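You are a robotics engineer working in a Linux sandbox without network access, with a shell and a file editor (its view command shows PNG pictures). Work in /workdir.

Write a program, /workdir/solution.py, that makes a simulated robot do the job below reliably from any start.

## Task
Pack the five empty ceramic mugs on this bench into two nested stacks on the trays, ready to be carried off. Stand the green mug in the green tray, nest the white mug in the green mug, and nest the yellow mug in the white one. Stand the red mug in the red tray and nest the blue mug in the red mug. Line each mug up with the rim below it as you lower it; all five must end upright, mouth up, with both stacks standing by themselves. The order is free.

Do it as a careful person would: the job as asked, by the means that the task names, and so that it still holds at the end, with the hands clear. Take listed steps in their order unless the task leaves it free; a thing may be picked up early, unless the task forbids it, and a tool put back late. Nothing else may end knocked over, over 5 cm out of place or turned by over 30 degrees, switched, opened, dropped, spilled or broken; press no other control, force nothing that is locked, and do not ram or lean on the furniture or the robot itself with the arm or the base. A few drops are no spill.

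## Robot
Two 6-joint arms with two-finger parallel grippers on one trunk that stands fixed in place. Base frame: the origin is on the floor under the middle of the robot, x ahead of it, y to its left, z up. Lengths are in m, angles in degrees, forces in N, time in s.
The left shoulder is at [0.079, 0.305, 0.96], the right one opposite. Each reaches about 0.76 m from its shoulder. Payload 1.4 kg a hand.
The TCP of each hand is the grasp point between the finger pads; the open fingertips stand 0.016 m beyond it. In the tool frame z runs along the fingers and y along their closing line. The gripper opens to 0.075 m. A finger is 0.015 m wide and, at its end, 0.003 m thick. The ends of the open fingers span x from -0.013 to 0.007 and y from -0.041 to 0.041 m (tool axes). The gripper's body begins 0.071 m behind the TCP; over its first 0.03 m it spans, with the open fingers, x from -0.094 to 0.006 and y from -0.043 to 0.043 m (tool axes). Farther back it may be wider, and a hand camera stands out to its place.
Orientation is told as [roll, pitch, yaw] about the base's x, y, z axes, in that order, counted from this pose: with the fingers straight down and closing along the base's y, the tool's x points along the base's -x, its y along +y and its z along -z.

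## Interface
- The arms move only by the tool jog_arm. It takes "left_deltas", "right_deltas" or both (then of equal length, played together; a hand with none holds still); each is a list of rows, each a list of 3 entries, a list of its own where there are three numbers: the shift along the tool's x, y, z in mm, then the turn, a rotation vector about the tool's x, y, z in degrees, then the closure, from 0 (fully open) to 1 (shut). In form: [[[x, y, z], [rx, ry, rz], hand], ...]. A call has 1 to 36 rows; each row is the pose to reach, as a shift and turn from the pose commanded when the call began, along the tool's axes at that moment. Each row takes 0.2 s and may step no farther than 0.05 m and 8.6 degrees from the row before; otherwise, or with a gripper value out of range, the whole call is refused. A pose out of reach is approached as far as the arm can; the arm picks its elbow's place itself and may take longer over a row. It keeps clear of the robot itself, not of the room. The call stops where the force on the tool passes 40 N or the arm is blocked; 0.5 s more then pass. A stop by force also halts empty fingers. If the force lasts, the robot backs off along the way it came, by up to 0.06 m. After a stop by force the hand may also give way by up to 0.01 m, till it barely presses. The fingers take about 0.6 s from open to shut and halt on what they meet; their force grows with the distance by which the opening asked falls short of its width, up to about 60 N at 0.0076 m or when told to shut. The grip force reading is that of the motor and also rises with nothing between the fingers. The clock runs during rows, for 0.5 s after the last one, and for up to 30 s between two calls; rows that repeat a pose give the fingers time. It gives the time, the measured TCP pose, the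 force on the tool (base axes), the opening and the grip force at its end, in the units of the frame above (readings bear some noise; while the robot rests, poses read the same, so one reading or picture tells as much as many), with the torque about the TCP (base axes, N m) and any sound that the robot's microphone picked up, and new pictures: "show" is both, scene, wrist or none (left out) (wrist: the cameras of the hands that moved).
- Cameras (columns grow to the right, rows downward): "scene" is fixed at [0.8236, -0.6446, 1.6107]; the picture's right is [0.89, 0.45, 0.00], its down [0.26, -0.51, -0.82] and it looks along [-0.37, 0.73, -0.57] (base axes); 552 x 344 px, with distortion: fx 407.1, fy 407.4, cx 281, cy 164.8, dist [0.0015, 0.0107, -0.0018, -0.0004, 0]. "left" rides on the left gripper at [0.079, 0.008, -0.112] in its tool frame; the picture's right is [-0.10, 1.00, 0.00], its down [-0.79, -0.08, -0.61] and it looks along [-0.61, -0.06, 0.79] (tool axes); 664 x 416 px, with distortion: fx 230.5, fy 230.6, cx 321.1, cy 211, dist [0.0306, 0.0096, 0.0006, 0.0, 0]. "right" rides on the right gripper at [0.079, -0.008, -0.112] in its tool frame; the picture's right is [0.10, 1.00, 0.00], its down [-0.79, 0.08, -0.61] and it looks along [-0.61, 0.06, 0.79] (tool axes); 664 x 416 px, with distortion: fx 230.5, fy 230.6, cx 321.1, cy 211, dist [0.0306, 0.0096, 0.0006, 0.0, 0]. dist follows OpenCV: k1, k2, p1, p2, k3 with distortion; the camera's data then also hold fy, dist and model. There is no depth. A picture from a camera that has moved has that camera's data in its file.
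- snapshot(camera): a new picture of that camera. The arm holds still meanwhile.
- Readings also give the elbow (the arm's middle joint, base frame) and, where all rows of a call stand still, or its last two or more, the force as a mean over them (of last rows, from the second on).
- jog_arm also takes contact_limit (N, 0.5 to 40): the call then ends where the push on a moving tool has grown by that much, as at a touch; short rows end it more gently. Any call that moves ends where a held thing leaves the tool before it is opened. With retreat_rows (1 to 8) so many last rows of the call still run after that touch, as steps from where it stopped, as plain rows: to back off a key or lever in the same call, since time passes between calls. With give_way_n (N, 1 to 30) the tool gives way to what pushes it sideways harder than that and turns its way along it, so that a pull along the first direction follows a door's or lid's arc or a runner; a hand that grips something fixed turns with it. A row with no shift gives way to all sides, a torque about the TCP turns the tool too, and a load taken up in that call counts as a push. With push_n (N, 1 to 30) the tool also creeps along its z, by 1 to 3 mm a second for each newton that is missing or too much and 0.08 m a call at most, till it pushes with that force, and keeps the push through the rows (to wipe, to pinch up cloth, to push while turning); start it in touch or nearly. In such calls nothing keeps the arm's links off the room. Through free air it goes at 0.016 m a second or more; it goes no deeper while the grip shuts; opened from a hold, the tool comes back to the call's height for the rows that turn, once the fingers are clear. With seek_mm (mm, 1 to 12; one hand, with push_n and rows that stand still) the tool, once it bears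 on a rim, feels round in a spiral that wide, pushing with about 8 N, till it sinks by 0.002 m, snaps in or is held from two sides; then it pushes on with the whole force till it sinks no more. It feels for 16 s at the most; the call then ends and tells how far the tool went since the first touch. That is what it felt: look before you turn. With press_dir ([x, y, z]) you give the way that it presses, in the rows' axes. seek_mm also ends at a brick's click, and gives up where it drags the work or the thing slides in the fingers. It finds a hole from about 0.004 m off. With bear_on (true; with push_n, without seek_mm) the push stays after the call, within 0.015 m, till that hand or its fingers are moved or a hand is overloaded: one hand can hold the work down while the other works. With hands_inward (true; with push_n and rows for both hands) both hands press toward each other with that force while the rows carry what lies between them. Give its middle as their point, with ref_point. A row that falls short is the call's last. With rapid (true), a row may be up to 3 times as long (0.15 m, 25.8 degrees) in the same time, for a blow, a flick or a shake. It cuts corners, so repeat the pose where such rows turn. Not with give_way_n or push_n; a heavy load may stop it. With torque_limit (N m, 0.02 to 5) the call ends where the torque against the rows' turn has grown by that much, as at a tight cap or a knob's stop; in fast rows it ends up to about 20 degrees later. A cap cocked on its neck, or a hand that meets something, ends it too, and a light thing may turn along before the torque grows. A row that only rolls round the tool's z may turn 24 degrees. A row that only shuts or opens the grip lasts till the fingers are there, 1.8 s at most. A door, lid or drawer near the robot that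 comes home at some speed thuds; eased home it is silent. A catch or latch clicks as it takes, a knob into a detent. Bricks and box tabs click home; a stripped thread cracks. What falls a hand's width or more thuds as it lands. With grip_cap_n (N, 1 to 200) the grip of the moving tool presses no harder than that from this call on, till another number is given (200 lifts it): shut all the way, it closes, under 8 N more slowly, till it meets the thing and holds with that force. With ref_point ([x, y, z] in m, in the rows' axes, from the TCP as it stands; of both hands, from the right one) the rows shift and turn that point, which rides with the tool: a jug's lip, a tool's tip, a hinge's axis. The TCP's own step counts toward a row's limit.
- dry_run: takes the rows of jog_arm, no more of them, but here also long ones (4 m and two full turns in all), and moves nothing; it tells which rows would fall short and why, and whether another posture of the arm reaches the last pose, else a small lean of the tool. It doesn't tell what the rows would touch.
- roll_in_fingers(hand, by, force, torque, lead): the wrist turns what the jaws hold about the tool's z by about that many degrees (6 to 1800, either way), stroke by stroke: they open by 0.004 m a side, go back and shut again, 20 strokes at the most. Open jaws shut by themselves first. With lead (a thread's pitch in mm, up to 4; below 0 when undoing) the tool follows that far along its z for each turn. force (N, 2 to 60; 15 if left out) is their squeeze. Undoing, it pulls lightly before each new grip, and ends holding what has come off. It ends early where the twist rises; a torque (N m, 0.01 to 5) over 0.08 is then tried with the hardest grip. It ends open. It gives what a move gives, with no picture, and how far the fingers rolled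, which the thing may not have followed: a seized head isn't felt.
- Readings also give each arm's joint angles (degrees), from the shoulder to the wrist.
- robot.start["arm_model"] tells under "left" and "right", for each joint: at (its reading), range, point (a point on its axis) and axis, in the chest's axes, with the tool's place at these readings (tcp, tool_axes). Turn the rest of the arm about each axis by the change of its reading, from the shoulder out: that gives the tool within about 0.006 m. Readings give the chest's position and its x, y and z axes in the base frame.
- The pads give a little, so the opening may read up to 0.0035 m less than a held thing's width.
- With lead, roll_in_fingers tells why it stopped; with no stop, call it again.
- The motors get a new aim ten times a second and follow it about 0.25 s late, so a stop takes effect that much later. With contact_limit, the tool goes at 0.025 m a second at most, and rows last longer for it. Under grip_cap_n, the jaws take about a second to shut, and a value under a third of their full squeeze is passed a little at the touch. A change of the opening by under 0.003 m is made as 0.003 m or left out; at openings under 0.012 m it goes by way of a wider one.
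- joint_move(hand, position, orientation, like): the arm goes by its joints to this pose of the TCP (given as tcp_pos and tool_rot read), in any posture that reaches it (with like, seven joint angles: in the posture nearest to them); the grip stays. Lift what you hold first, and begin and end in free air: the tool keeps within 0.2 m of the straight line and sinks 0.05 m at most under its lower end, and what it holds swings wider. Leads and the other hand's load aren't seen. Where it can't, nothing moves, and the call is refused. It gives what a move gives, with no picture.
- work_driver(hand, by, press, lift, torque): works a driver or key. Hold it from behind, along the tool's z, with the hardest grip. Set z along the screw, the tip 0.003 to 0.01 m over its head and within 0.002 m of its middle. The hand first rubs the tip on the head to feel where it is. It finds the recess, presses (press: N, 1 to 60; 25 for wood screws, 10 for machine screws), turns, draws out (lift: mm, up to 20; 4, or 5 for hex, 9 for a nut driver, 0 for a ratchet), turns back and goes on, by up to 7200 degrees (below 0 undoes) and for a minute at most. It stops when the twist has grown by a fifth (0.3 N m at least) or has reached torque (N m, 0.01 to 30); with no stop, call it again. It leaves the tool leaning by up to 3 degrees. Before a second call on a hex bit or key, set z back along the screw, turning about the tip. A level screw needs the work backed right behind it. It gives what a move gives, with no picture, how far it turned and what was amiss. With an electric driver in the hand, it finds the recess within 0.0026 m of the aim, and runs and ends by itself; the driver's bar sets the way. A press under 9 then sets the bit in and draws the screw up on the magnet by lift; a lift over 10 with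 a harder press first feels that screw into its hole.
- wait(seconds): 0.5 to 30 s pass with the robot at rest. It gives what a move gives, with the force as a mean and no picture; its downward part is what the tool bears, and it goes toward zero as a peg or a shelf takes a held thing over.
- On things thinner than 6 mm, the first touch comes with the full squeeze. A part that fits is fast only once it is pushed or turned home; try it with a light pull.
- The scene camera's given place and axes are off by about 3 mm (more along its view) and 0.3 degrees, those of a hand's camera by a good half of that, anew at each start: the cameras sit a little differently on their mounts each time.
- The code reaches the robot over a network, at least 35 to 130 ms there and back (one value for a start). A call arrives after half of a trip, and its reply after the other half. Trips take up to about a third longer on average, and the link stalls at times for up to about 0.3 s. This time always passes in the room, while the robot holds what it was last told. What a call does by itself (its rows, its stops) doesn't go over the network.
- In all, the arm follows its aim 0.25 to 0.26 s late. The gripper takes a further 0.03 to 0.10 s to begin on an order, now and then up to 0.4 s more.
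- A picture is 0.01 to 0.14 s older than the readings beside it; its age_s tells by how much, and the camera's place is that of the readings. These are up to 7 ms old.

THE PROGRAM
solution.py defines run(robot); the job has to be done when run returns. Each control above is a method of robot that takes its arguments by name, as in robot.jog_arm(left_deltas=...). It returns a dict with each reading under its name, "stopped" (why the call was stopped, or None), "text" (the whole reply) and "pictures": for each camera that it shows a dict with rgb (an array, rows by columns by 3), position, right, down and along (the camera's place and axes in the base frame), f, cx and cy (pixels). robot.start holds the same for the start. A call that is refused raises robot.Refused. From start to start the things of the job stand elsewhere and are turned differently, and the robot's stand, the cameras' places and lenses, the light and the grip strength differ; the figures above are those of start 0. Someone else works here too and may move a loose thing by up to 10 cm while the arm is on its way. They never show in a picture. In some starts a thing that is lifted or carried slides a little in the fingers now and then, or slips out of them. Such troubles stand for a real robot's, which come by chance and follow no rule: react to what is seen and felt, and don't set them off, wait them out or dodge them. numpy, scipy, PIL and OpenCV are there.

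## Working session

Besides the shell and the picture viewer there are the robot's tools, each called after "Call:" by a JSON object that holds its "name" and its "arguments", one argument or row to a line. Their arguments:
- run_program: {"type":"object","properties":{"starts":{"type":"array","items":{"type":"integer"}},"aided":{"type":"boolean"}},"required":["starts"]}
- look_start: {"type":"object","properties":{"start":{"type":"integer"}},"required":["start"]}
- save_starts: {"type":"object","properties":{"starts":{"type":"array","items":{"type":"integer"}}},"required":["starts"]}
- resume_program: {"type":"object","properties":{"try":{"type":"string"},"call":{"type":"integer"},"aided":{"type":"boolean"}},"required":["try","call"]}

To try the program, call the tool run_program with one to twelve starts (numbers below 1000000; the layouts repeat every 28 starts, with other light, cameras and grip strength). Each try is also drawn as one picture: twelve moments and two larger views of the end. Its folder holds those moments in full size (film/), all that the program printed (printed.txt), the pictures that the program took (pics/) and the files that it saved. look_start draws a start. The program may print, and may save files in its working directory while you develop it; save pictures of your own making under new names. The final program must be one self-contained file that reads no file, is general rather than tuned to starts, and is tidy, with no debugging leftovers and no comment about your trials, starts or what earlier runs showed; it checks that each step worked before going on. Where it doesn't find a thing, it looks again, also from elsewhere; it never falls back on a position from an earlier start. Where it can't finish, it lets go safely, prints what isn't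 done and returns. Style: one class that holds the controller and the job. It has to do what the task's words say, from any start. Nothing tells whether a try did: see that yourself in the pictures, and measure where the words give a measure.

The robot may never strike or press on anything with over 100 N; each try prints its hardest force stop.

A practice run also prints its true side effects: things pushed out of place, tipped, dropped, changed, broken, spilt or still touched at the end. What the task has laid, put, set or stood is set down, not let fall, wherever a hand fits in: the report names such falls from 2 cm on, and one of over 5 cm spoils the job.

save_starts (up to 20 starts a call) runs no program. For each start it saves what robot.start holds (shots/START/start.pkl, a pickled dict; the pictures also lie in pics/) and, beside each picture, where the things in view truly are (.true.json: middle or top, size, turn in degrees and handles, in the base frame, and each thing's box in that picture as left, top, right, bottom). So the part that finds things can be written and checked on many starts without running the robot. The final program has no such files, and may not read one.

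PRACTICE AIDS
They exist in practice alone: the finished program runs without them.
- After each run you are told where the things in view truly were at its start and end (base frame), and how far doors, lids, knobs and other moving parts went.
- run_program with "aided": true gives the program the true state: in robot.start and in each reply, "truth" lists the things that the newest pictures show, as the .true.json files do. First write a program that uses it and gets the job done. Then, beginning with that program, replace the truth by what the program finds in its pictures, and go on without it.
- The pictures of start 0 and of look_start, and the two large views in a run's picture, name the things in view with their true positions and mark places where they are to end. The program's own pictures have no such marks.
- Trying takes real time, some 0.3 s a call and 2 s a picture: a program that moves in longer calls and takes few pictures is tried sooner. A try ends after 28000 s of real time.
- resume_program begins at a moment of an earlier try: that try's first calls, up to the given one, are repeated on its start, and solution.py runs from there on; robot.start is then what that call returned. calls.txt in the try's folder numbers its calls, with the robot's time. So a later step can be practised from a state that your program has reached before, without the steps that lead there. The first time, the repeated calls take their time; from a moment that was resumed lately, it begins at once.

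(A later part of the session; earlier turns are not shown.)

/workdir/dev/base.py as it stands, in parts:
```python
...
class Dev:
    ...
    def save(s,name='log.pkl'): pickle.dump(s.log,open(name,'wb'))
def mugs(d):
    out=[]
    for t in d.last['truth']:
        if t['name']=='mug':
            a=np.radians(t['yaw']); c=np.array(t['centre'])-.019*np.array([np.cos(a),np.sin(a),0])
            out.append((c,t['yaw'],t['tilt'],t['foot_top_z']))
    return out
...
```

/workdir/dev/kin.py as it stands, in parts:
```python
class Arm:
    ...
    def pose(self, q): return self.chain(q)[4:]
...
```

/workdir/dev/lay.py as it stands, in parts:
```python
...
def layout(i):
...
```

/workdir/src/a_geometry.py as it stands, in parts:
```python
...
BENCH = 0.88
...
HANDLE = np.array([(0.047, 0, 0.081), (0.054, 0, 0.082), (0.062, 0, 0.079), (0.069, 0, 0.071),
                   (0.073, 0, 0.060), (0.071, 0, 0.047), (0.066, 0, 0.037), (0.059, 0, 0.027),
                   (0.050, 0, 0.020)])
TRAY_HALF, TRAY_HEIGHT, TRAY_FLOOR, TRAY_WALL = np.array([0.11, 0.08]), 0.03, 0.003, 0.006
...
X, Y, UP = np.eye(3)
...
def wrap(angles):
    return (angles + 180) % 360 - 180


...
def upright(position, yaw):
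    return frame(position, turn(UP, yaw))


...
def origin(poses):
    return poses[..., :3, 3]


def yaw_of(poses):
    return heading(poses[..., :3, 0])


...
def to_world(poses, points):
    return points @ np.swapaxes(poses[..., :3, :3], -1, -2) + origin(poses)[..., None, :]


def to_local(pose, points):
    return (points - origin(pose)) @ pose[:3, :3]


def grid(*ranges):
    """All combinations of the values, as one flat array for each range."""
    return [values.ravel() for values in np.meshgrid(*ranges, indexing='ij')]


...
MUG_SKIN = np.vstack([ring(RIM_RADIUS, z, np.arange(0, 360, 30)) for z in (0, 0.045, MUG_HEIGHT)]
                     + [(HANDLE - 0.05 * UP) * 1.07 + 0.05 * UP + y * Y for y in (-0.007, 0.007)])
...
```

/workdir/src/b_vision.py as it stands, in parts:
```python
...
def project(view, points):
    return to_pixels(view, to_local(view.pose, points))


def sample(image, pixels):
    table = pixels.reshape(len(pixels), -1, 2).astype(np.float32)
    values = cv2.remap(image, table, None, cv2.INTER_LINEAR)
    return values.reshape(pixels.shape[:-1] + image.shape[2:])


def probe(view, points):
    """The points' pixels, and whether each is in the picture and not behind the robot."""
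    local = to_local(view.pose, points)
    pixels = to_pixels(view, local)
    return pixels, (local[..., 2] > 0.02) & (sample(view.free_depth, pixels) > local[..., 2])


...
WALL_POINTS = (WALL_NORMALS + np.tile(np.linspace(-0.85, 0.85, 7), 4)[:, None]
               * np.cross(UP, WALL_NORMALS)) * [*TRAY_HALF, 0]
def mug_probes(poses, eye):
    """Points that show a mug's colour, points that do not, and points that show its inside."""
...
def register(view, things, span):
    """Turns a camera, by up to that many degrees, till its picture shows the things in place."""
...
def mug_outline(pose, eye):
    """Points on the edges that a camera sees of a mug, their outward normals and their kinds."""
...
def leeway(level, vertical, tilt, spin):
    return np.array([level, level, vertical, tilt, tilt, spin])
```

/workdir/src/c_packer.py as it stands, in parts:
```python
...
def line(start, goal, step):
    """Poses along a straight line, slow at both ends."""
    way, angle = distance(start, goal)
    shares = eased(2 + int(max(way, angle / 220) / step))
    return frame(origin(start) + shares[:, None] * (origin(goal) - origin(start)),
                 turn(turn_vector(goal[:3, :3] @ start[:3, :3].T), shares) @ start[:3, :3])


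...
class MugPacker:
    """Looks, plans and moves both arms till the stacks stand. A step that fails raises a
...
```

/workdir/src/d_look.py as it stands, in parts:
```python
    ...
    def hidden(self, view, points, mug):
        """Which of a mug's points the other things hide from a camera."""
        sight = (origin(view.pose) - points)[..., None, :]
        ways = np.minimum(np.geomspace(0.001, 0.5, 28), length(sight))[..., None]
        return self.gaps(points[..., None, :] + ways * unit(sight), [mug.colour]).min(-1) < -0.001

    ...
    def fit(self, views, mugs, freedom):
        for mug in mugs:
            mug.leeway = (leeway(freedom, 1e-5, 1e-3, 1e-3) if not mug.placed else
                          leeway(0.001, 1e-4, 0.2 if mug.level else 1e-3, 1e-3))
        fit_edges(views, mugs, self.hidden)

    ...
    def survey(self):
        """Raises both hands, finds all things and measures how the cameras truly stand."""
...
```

```bash
cd /workdir; ls runs; ls runs/015_start0; cat > dev/tsurvey.py <<'EOF'
import sys,time,pickle
sys.path.insert(0,'/workdir/dev'); from lay import layout
exec(''.join(open('src/'+f).read() for f in('a_geometry.py','b_vision.py','c_packer.py','d_look.py')))
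np.set_printoptions(precision=3,suppress=True,linewidth=200)
class R:
    def snapshot(s,camera): s.n+=1; return s.reps[camera]
def setup(path):
    D=pickle.load(open(path,'rb')); r=R(); r.start=D['start']; r.reps=D['reps']; r.n=0
    P=MugPacker(r); P.readings.update(D['readings']); P.slide=lambda *a,**k:None
    return P,D
def draw(P,views,name):
    from PIL import Image
    ims=[]
    for v in views:
        k=2; im=cv2.resize((v.rgb*255).astype(np.uint8),None,fx=k,fy=k,interpolation=cv2.INTER_CUBIC)
        m=cv2.resize((v.free_depth<9).astype(np.uint8),None,fx=k,fy=k,interpolation=cv2.INTER_NEAREST)
        cs,_=cv2.findContours(m,cv2.RETR_LIST,cv2.CHAIN_APPROX_SIMPLE); cv2.drawContours(im,cs,-1,(0,255,255),1)
        def dots(pts,c):
            for p in project(v,pts): cv2.circle(im,tuple(((p+.5)*k).astype(int).tolist()),1,c,-1)
        for g in P.mugs.values():
            if g.pose is not None: dots(mug_outline(g.pose,origin(v.pose))[0],(255,0,255)); dots(to_world(g.pose,HANDLE),(255,0,255))
        for t in P.trays.values():
            if t.pose is not None: dots(to_world(t.pose,WALL_POINTS)+TRAY_HEIGHT*UP,(255,255,0))
        ims.append(im)
    W=max(i.shape[1] for i in ims); Image.fromarray(np.vstack([np.pad(i,((0,0),(0,W-i.shape[1]),(0,0))) for i in ims])).save(name)
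if __name__=='__main__':
  import glob
  for i in map(int,sys.argv[1:]):
    P,D=setup(sorted(glob.glob(f'runs/*_start{i}/survey.pkl'))[-1]); L=layout(i%28); t=time.time(); keep=[]
    V=P.view
    def view(c): v=V(c); keep.append(v); return v
    P.view=view
    try: P.survey()
    except RuntimeError as e: print(i,'ERR',e)
    s=f'{i} n{P.robot.n} {time.time()-t:.0f}s '
    for (c,y),k in zip(L['mugs'],['white','green','yellow','red','blue']):
        m=P.mugs[k]
        s+=f'{k[0]}:'+('none ' if m.pose is None else f'{1000*(origin(m.pose)-c)[0]:.0f},{1000*(origin(m.pose)-c)[1]:.0f}/{wrap(yaw_of(m.pose)-y):.0f}° s{m.score:.1f} e{m.edges:.0f} | ')
    for k,tr in P.trays.items():
        s+=f'T{k[0]}:'+('none ' if tr.pose is None else f'{1000*(origin(tr.pose)-L[k][0])[0]:.0f},{1000*(origin(tr.pose)-L[k][0])[1]:.0f}/{wrap(2*(yaw_of(tr.pose)-L[k][1]))/2:.0f}° s{tr.score:.1f} ')
    print(s); print('    front',round(P.front-(L['drawer'][0]-.155),3),'mach',P.machine-L['drawer'][:2]-[.08,.47],[a.bias.round(1) for a in P.arms.values()],flush=True)
    draw(P,keep[-3:],f'dev/sv{i}.png')
EOF
python3 dev/tsurvey.py 0 1 2
```

```text
003_start0
004_start6
005_start6
006_start6
007_start6
008_start6
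009_start17
009_start27
009_start4
010_start23
010_start27
010_start32
010_start4
011_start27
012_start4
013_start4
014_start4
015_start0
015_start1
015_start11
015_start12
015_start13
015_start2
015_start21
015_start25
015_start3
015_start5
015_start7
015_start9
calls.txt
film
film.png
pics
printed.txt
solution.py
survey.pkl
0 n3 19s w:-5,9/-12° s0.5 e43 | g:1,-2/-32° s1.1 e81 | y:-1,-1/5° s1.3 e156 | r:1,0/1° s2.1 e182 | b:-0,0/-122° s1.9 e146 | Tg:1,6/1° s1.0 Tr:1,-2/1° s2.1 
    front -0.03 mach [ 0.015 -0.015] [array([ 1.3, -0.9,  1.6, -1.6,  2.5, -3.3]), array([ 1.5,  0.8, -0.7,  0. ,  2. , -1.8])]
1 ERR a mug or tray is not to be seen: green
1 n9 41s w:-6,1/14° s1.2 e77 | g:none y:-5,6/0° s2.0 e170 | r:-3,5/-6° s1.1 e129 | b:-5,6/93° s1.9 e165 | Tg:-5,3/0° s1.4 Tr:-5,3/0° s1.8 
    front 0.6 mach [0.365 0.705] [array([0., 0., 0., 0., 0., 0.]), array([0., 0., 0., 0., 0., 0.])]
2 n3 14s w:-1,-1/-3° s1.3 e133 | g:-1,-1/-4° s1.9 e152 | y:-3,3/-2° s2.0 e174 | r:-1,5/-1° s1.4 e153 | b:-2,5/140° s1.7 e129 | Tg:-2,-0/0° s1.3 Tr:-2,1/-0° s1.6 
    front -0.25 mach [ 0.025 -0.015] [array([-0.4, -1.3,  0.1, -1.1,  0.3,  0.9]), array([ 2. ,  0.2, -1.2,  1.1,  2. , -0.8])]
```

View /workdir/dev/sv0.png

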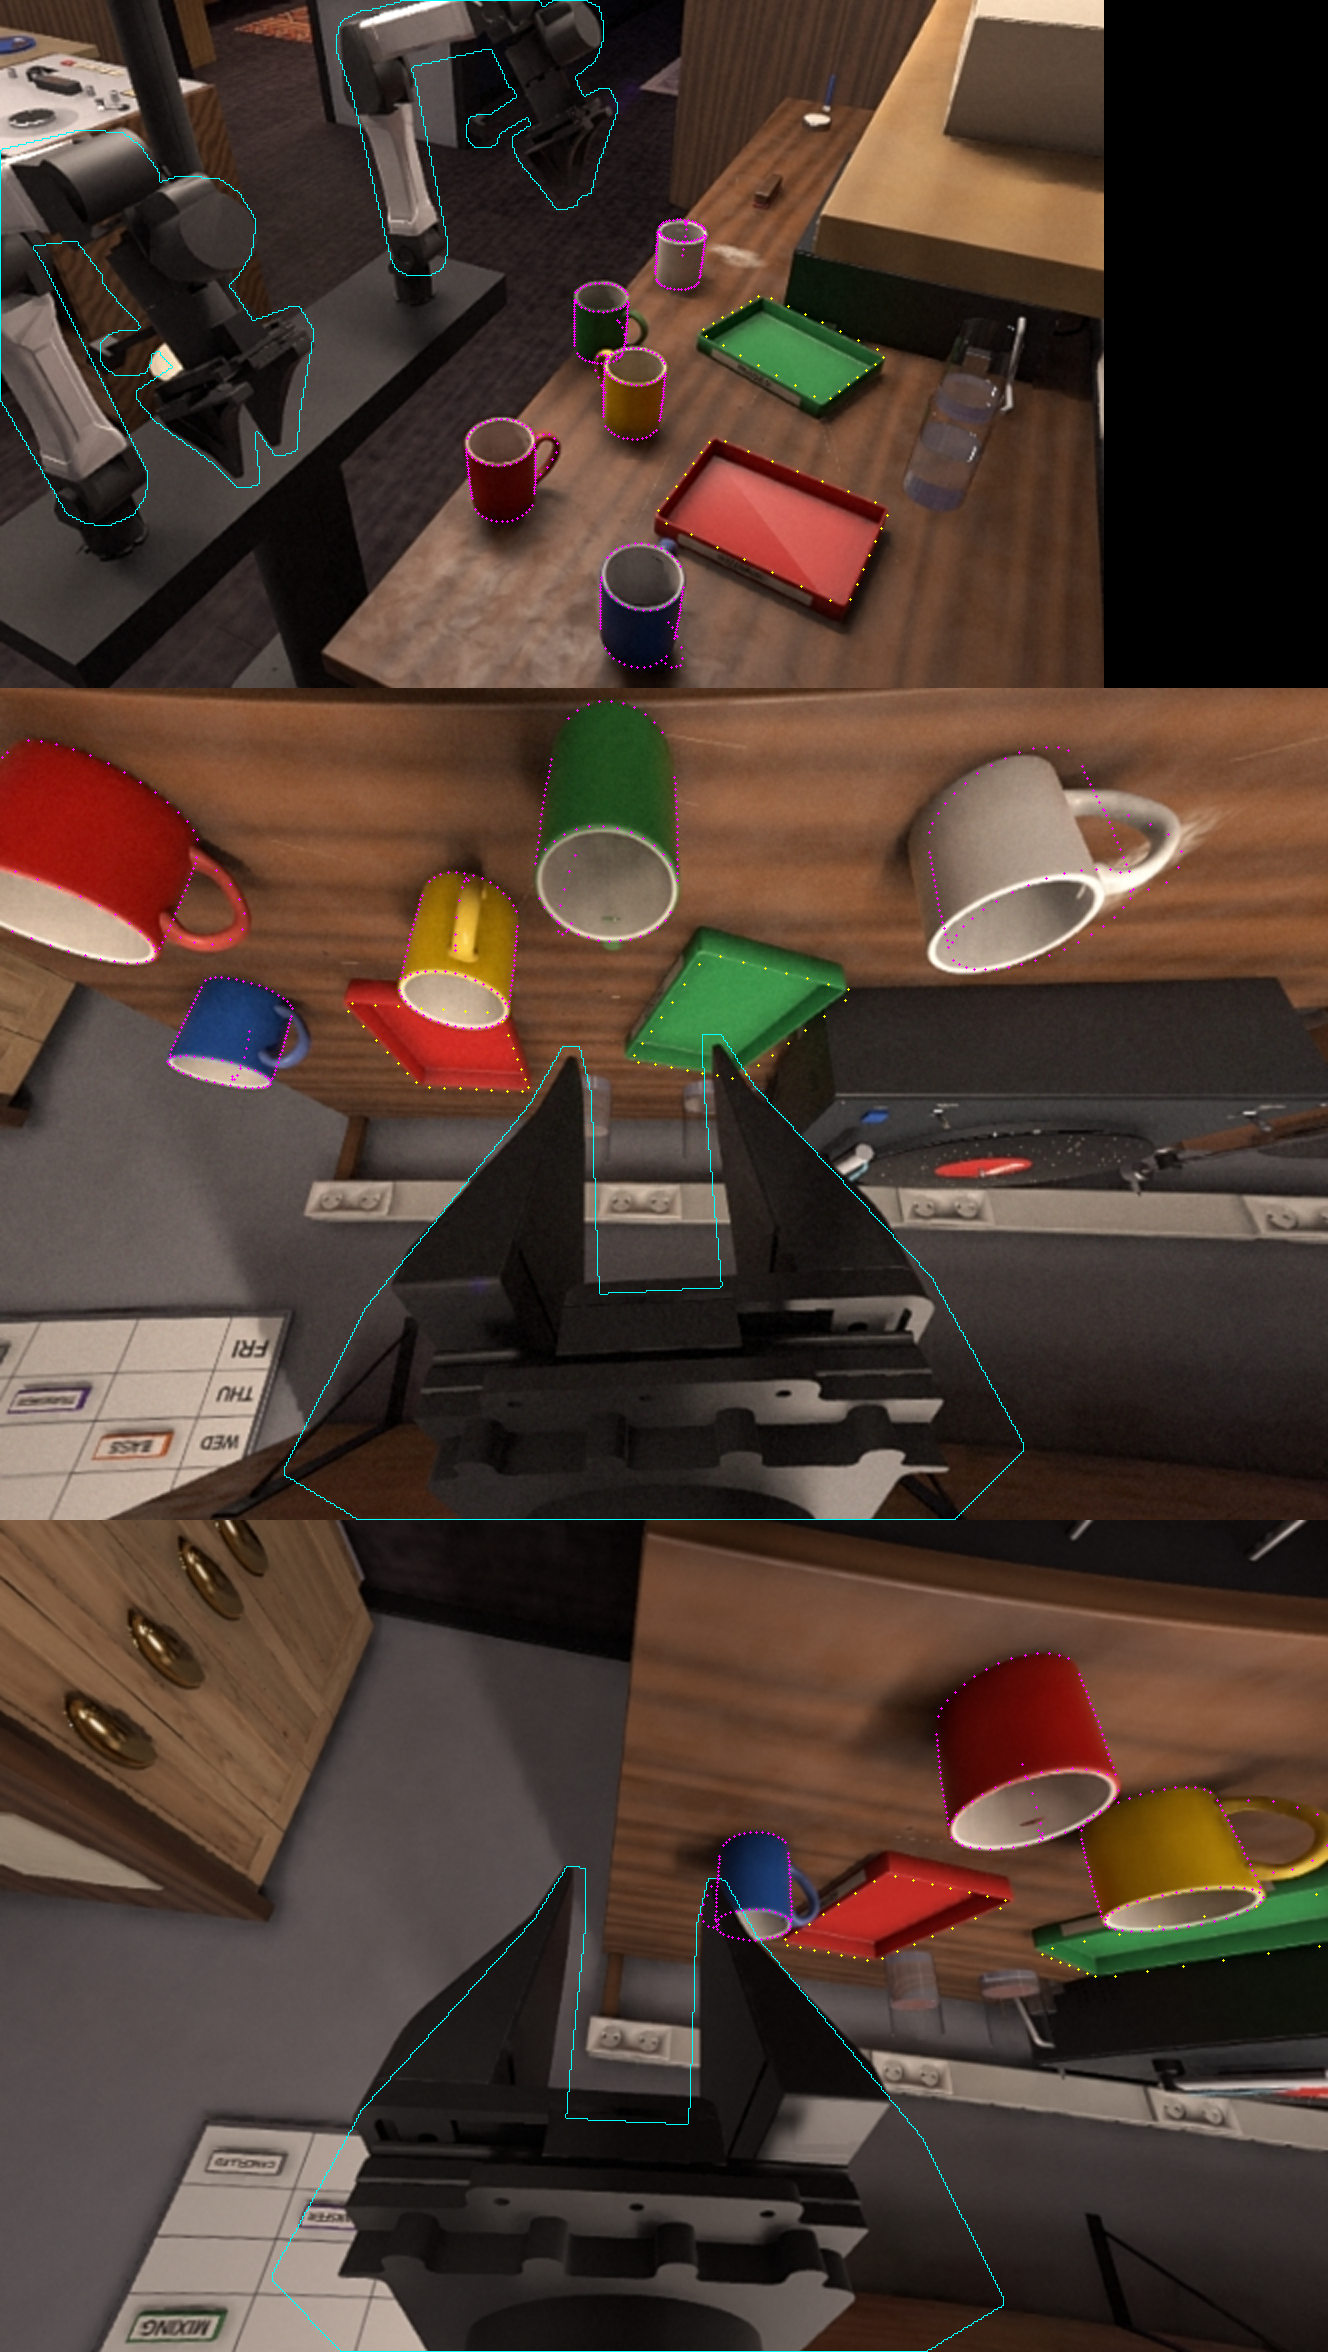

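View /workdir/dev/sv1.png

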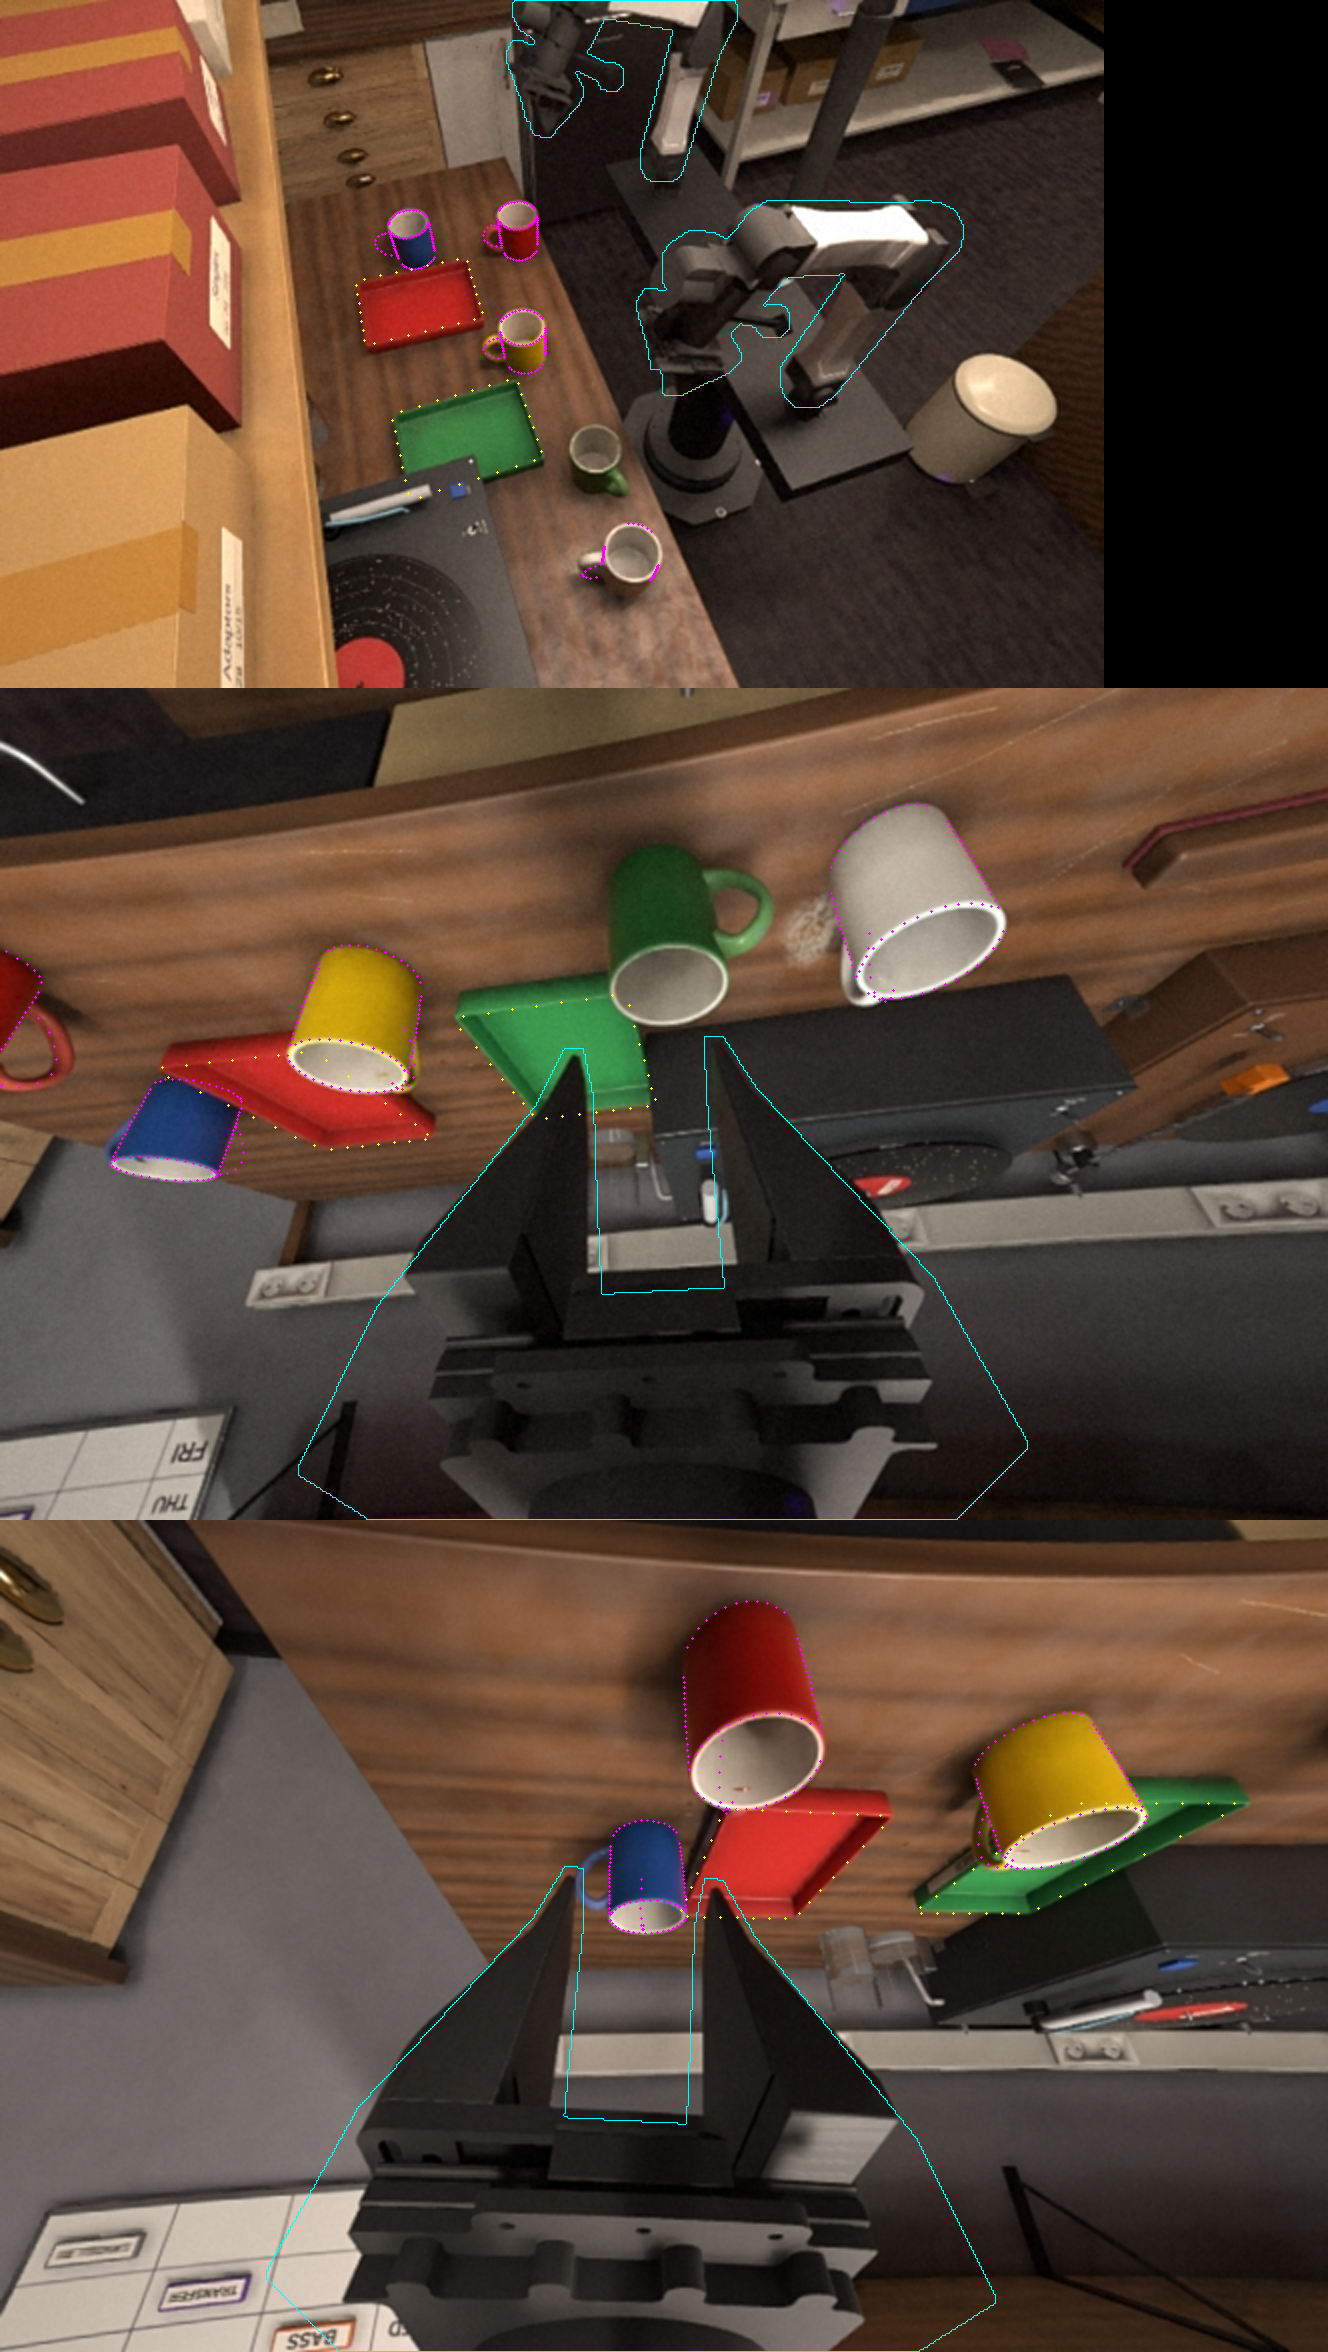

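```bash
cd /workdir; cat > dev/maps.py <<'EOF'
import sys; sys.argv,A=sys.argv[:1],sys.argv[1:]
exec(open('dev/tsurvey.py').read().split("if __name__")[0])
from PIL import Image
import glob
rows=[]
for i in map(int,A):
    P,D=setup(sorted(glob.glob(f'runs/*_start{i}/survey.pkl'))[-1]); row=[]
    for c in('scene','left'):
        v=P.view(c); m=v.maps
        im=sum(m[k][...,None]*np.array(col) for k,col in dict(red=(255,0,0),green=(0,255,0),blue=(0,0,255),yellow=(255,255,0),white=(255,255,255),wood=(70,40,0)).items())
        im=np.clip(im,0,255).astype(np.uint8); row.append(im[:260] if c!='scene' else im[70:330])
    rows.append(np.hstack(row))
Image.fromarray(np.vstack(rows)).save('dev/s.png')
EOF
python3 dev/maps.py 0 1 2
```

```text
(no output)
```

View /workdir/dev/s.png

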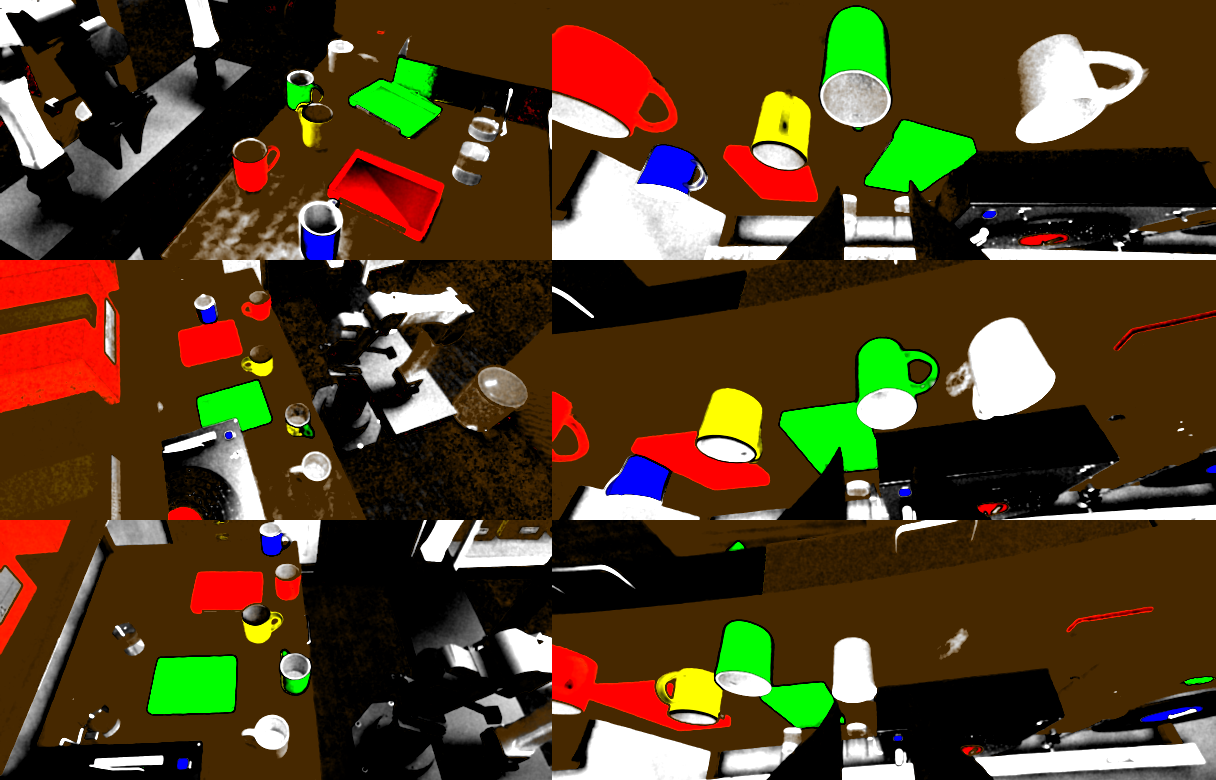

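```bash
cd /workdir; python3 -c "import matplotlib; print(matplotlib.__version__)"; python3 -c "import sklearn" ; cat > dev/truthviews.py <<'EOF'
import sys; sys.argv=sys.argv[:1]
exec(open('dev/tsurvey.py').read().split("if __name__")[0])
import glob
out={}
for f in sorted(glob.glob('runs/015_start*/survey.pkl')):
    i=int(f.split('start')[1].split('/')[0]); P,D=setup(f); L=layout(i%28)
    for (c,y),k in zip(L['mugs'],['white','green','yellow','red','blue']): P.mugs[k].pose=upright(c,y)
    for k in P.trays: P.trays[k].pose=upright([*L[k][0][:2],BENCH],L[k][1])
    views=[P.view(c) for c in('scene','left','right')]
    for v in views:
        register(v,list(P.mugs.values())+list(P.trays.values()),7 if v.arm else 1)
        v.leeway=leeway(.012,.012,3,3) if v.arm else leeway(.003,.003,.3,.3)
    for _ in range(3): P.fit(views,list(P.mugs.values()),1e-4)
    out[i]=[v.pose for v in views]; print(i,[round(v.edges) for v in views],[round(m.edges) for m in P.mugs.values()],flush=True)
pickle.dump(out,open('dev/trueposes.pkl','wb'))
EOF
python3 dev/truthviews.py
```

```text
0 [206, 236, 167] [71, 76, 138, 176, 148]
1 [187, 218, 174] [51, 73, 163, 130, 162]
11 [205, 110, 257] [125, 70, 122, 127, 129]
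12 [263, 247, 258] [179, 77, 166, 215, 133]
13 [186, 223, 178] [54, 88, 144, 98, 203]
2 [238, 210, 257] [137, 134, 159, 146, 127]
21 [227, 154, 198] [60, 103, 174, 107, 135]
25 [247, 173, 209] [109, 103, 155, 149, 113]
3 [191, 184, 153] [51, 82, 106, 193, 95]
5 [216, 264, 212] [153, 95, 160, 131, 153]
7 [139, 163, 222] [53, 108, 94, 106, 162]
9 [197, 179, 111] [46, 101, 82, 139, 120]Traceback (most recent call last):
  File "<string>", line 1, in <module>
    import matplotlib; print(matplotlib.__version__)
    ^^^^^^^^^^^^^^^^^
ModuleNotFoundError: No module named 'matplotlib'
Traceback (most recent call last):
  File "<string>", line 1, in <module>
    import sklearn
ModuleNotFoundError: No module named 'sklearn'
```

```bash
cd /workdir; cat > dev/chroma.py <<'EOF'
import sys; sys.argv=sys.argv[:1]
exec(open('dev/tsurvey.py').read().split("if __name__")[0])
import glob
from PIL import Image
TP=pickle.load(open('dev/trueposes.pkl','rb')); data=[]
for i in TP:
    P,D=setup(f'runs/015_start{i}/survey.pkl'); L=layout(i%28)
    for (c,y),k in zip(L['mugs'],['white','green','yellow','red','blue']): P.mugs[k].pose=upright(c,y)
    for k in P.trays: P.trays[k].pose=upright([*L[k][0][:2],BENCH],L[k][1])
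    P.machine=L['drawer'][:2]+[.08,.47]
    for c,T in zip(('scene','left','right'),TP[i]):
        v=P.view(c); d=v.free_depth; v.pose=T; rgb=cv2.GaussianBlur(v.rgb,(0,0),.7)
        f=L['drawer'][0]-.155; x,y=grid(np.arange(f+.02,f+.3,.02),np.arange(-.45,.5,.03)); W=np.stack([x,y,0*x+BENCH+.002],1)
        px,ok=probe(v,W); ok&=~P.hidden(v,W,Record(colour='x'))
        for t in P.trays.values(): ok&=(abs(to_local(t.pose,W)[:,:2])>TRAY_HALF+.02).any(1)
        wood=sample(rgb,px)[ok]; ref=np.median(wood,0); data.append((c,'wood','wood',wood,ref))
        for m in P.mugs.values():
            on,off,mouth,_=mug_probes(m.pose[None],origin(v.pose))
            for part,pts in(('body',on[0]),('mouth',mouth[0]),('handle',to_world(m.pose,HANDLE))):
                px,ok=probe(v,pts); ok&=~P.hidden(v,pts,m)
                if part=='handle':
                    ok&=cv2.pointPolygonTest is not None
                    hull=cv2.convexHull(project(v,to_world(m.pose,MUG_SKIN[:36])).astype(np.float32)); ok&=np.array([cv2.pointPolygonTest(hull,tuple(map(float,p)),True)<-1.5 for p in px])
                data.append((c,m.colour,part,sample(rgb,px)[ok],ref))
pickle.dump(data,open('dev/chroma.pkl','wb'))
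EOF
python3 dev/chroma.py; cat > dev/chroma2.py <<'EOF'
import pickle,numpy as np,cv2
from PIL import Image
data=pickle.load(open('dev/chroma.pkl','rb')); C=dict(red=(255,0,0),green=(0,170,0),blue=(0,0,255),yellow=(220,200,0),white=(0,200,200),wood=(90,50,20))
tiles=[]
for cam in(0,1):
  row=[]
  for part in('body','handle','mouth'):
    im=np.full((400,400,3),255,np.uint8)
    for k in np.arange(-1,1.01,.2): p=int(200+k*190); cv2.line(im,(p,0),(p,399),(225,)*3); cv2.line(im,(0,p),(399,p),(225,)*3)
    for want in('wood',part):
      for c,col,pt,v,ref in data:
        if (c!='scene')==cam and pt==want and len(v):
            h=cv2.cvtColor(v[None].astype(np.float32),cv2.COLOR_RGB2HSV)[0]; a=np.radians(h[:,0])
            for x,y in zip(h[:,1]*np.cos(a),h[:,1]*np.sin(a)): cv2.circle(im,(int(200+190*x),int(200-190*y)),1 if pt!='wood' else 0,C[col],-1)
    cv2.putText(im,part+str(cam),(5,390),0,.6,(0,0,0),1); row.append(im)
  tiles.append(np.hstack(row))
Image.fromarray(np.vstack(tiles)).save('dev/s.png')
for c,col,pt,v,ref in data:
    if pt=='wood': print(c[0],(ref*255).round(),end=' ')
EOF
python3 dev/chroma2.py
```

```text
s [128.  94.  71.] l [116.  75.  49.] r [94. 64. 49.] s [106.  70.  47.] l [119.  82.  57.] r [119.  82.  56.] s [85. 53. 35.] l [167. 116.  81.] r [146.  98.  64.] s [85. 57. 36.] l [125.  82.  52.] r [116.  84.  57.] s [82. 53. 34.] l [116.  76.  51.] r [97. 63. 43.] s [81. 55. 36.] l [96. 64. 42.] r [107.  70.  46.] s [85. 58. 41.] l [96. 67. 48.] r [96. 65. 46.] s [113.  83.  66.] l [120.  82.  57.] r [133.  93.  67.] s [120.  84.  59.] l [129.  89.  59.] r [105.  77.  58.] s [93. 73. 57.] l [124.  82.  54.] r [118.  79.  52.] s [92. 62. 42.] l [101.  69.  48.] r [111.  75.  50.] s [95. 64. 44.] l [106.  74.  52.] r [107.  71.  51.] 
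```

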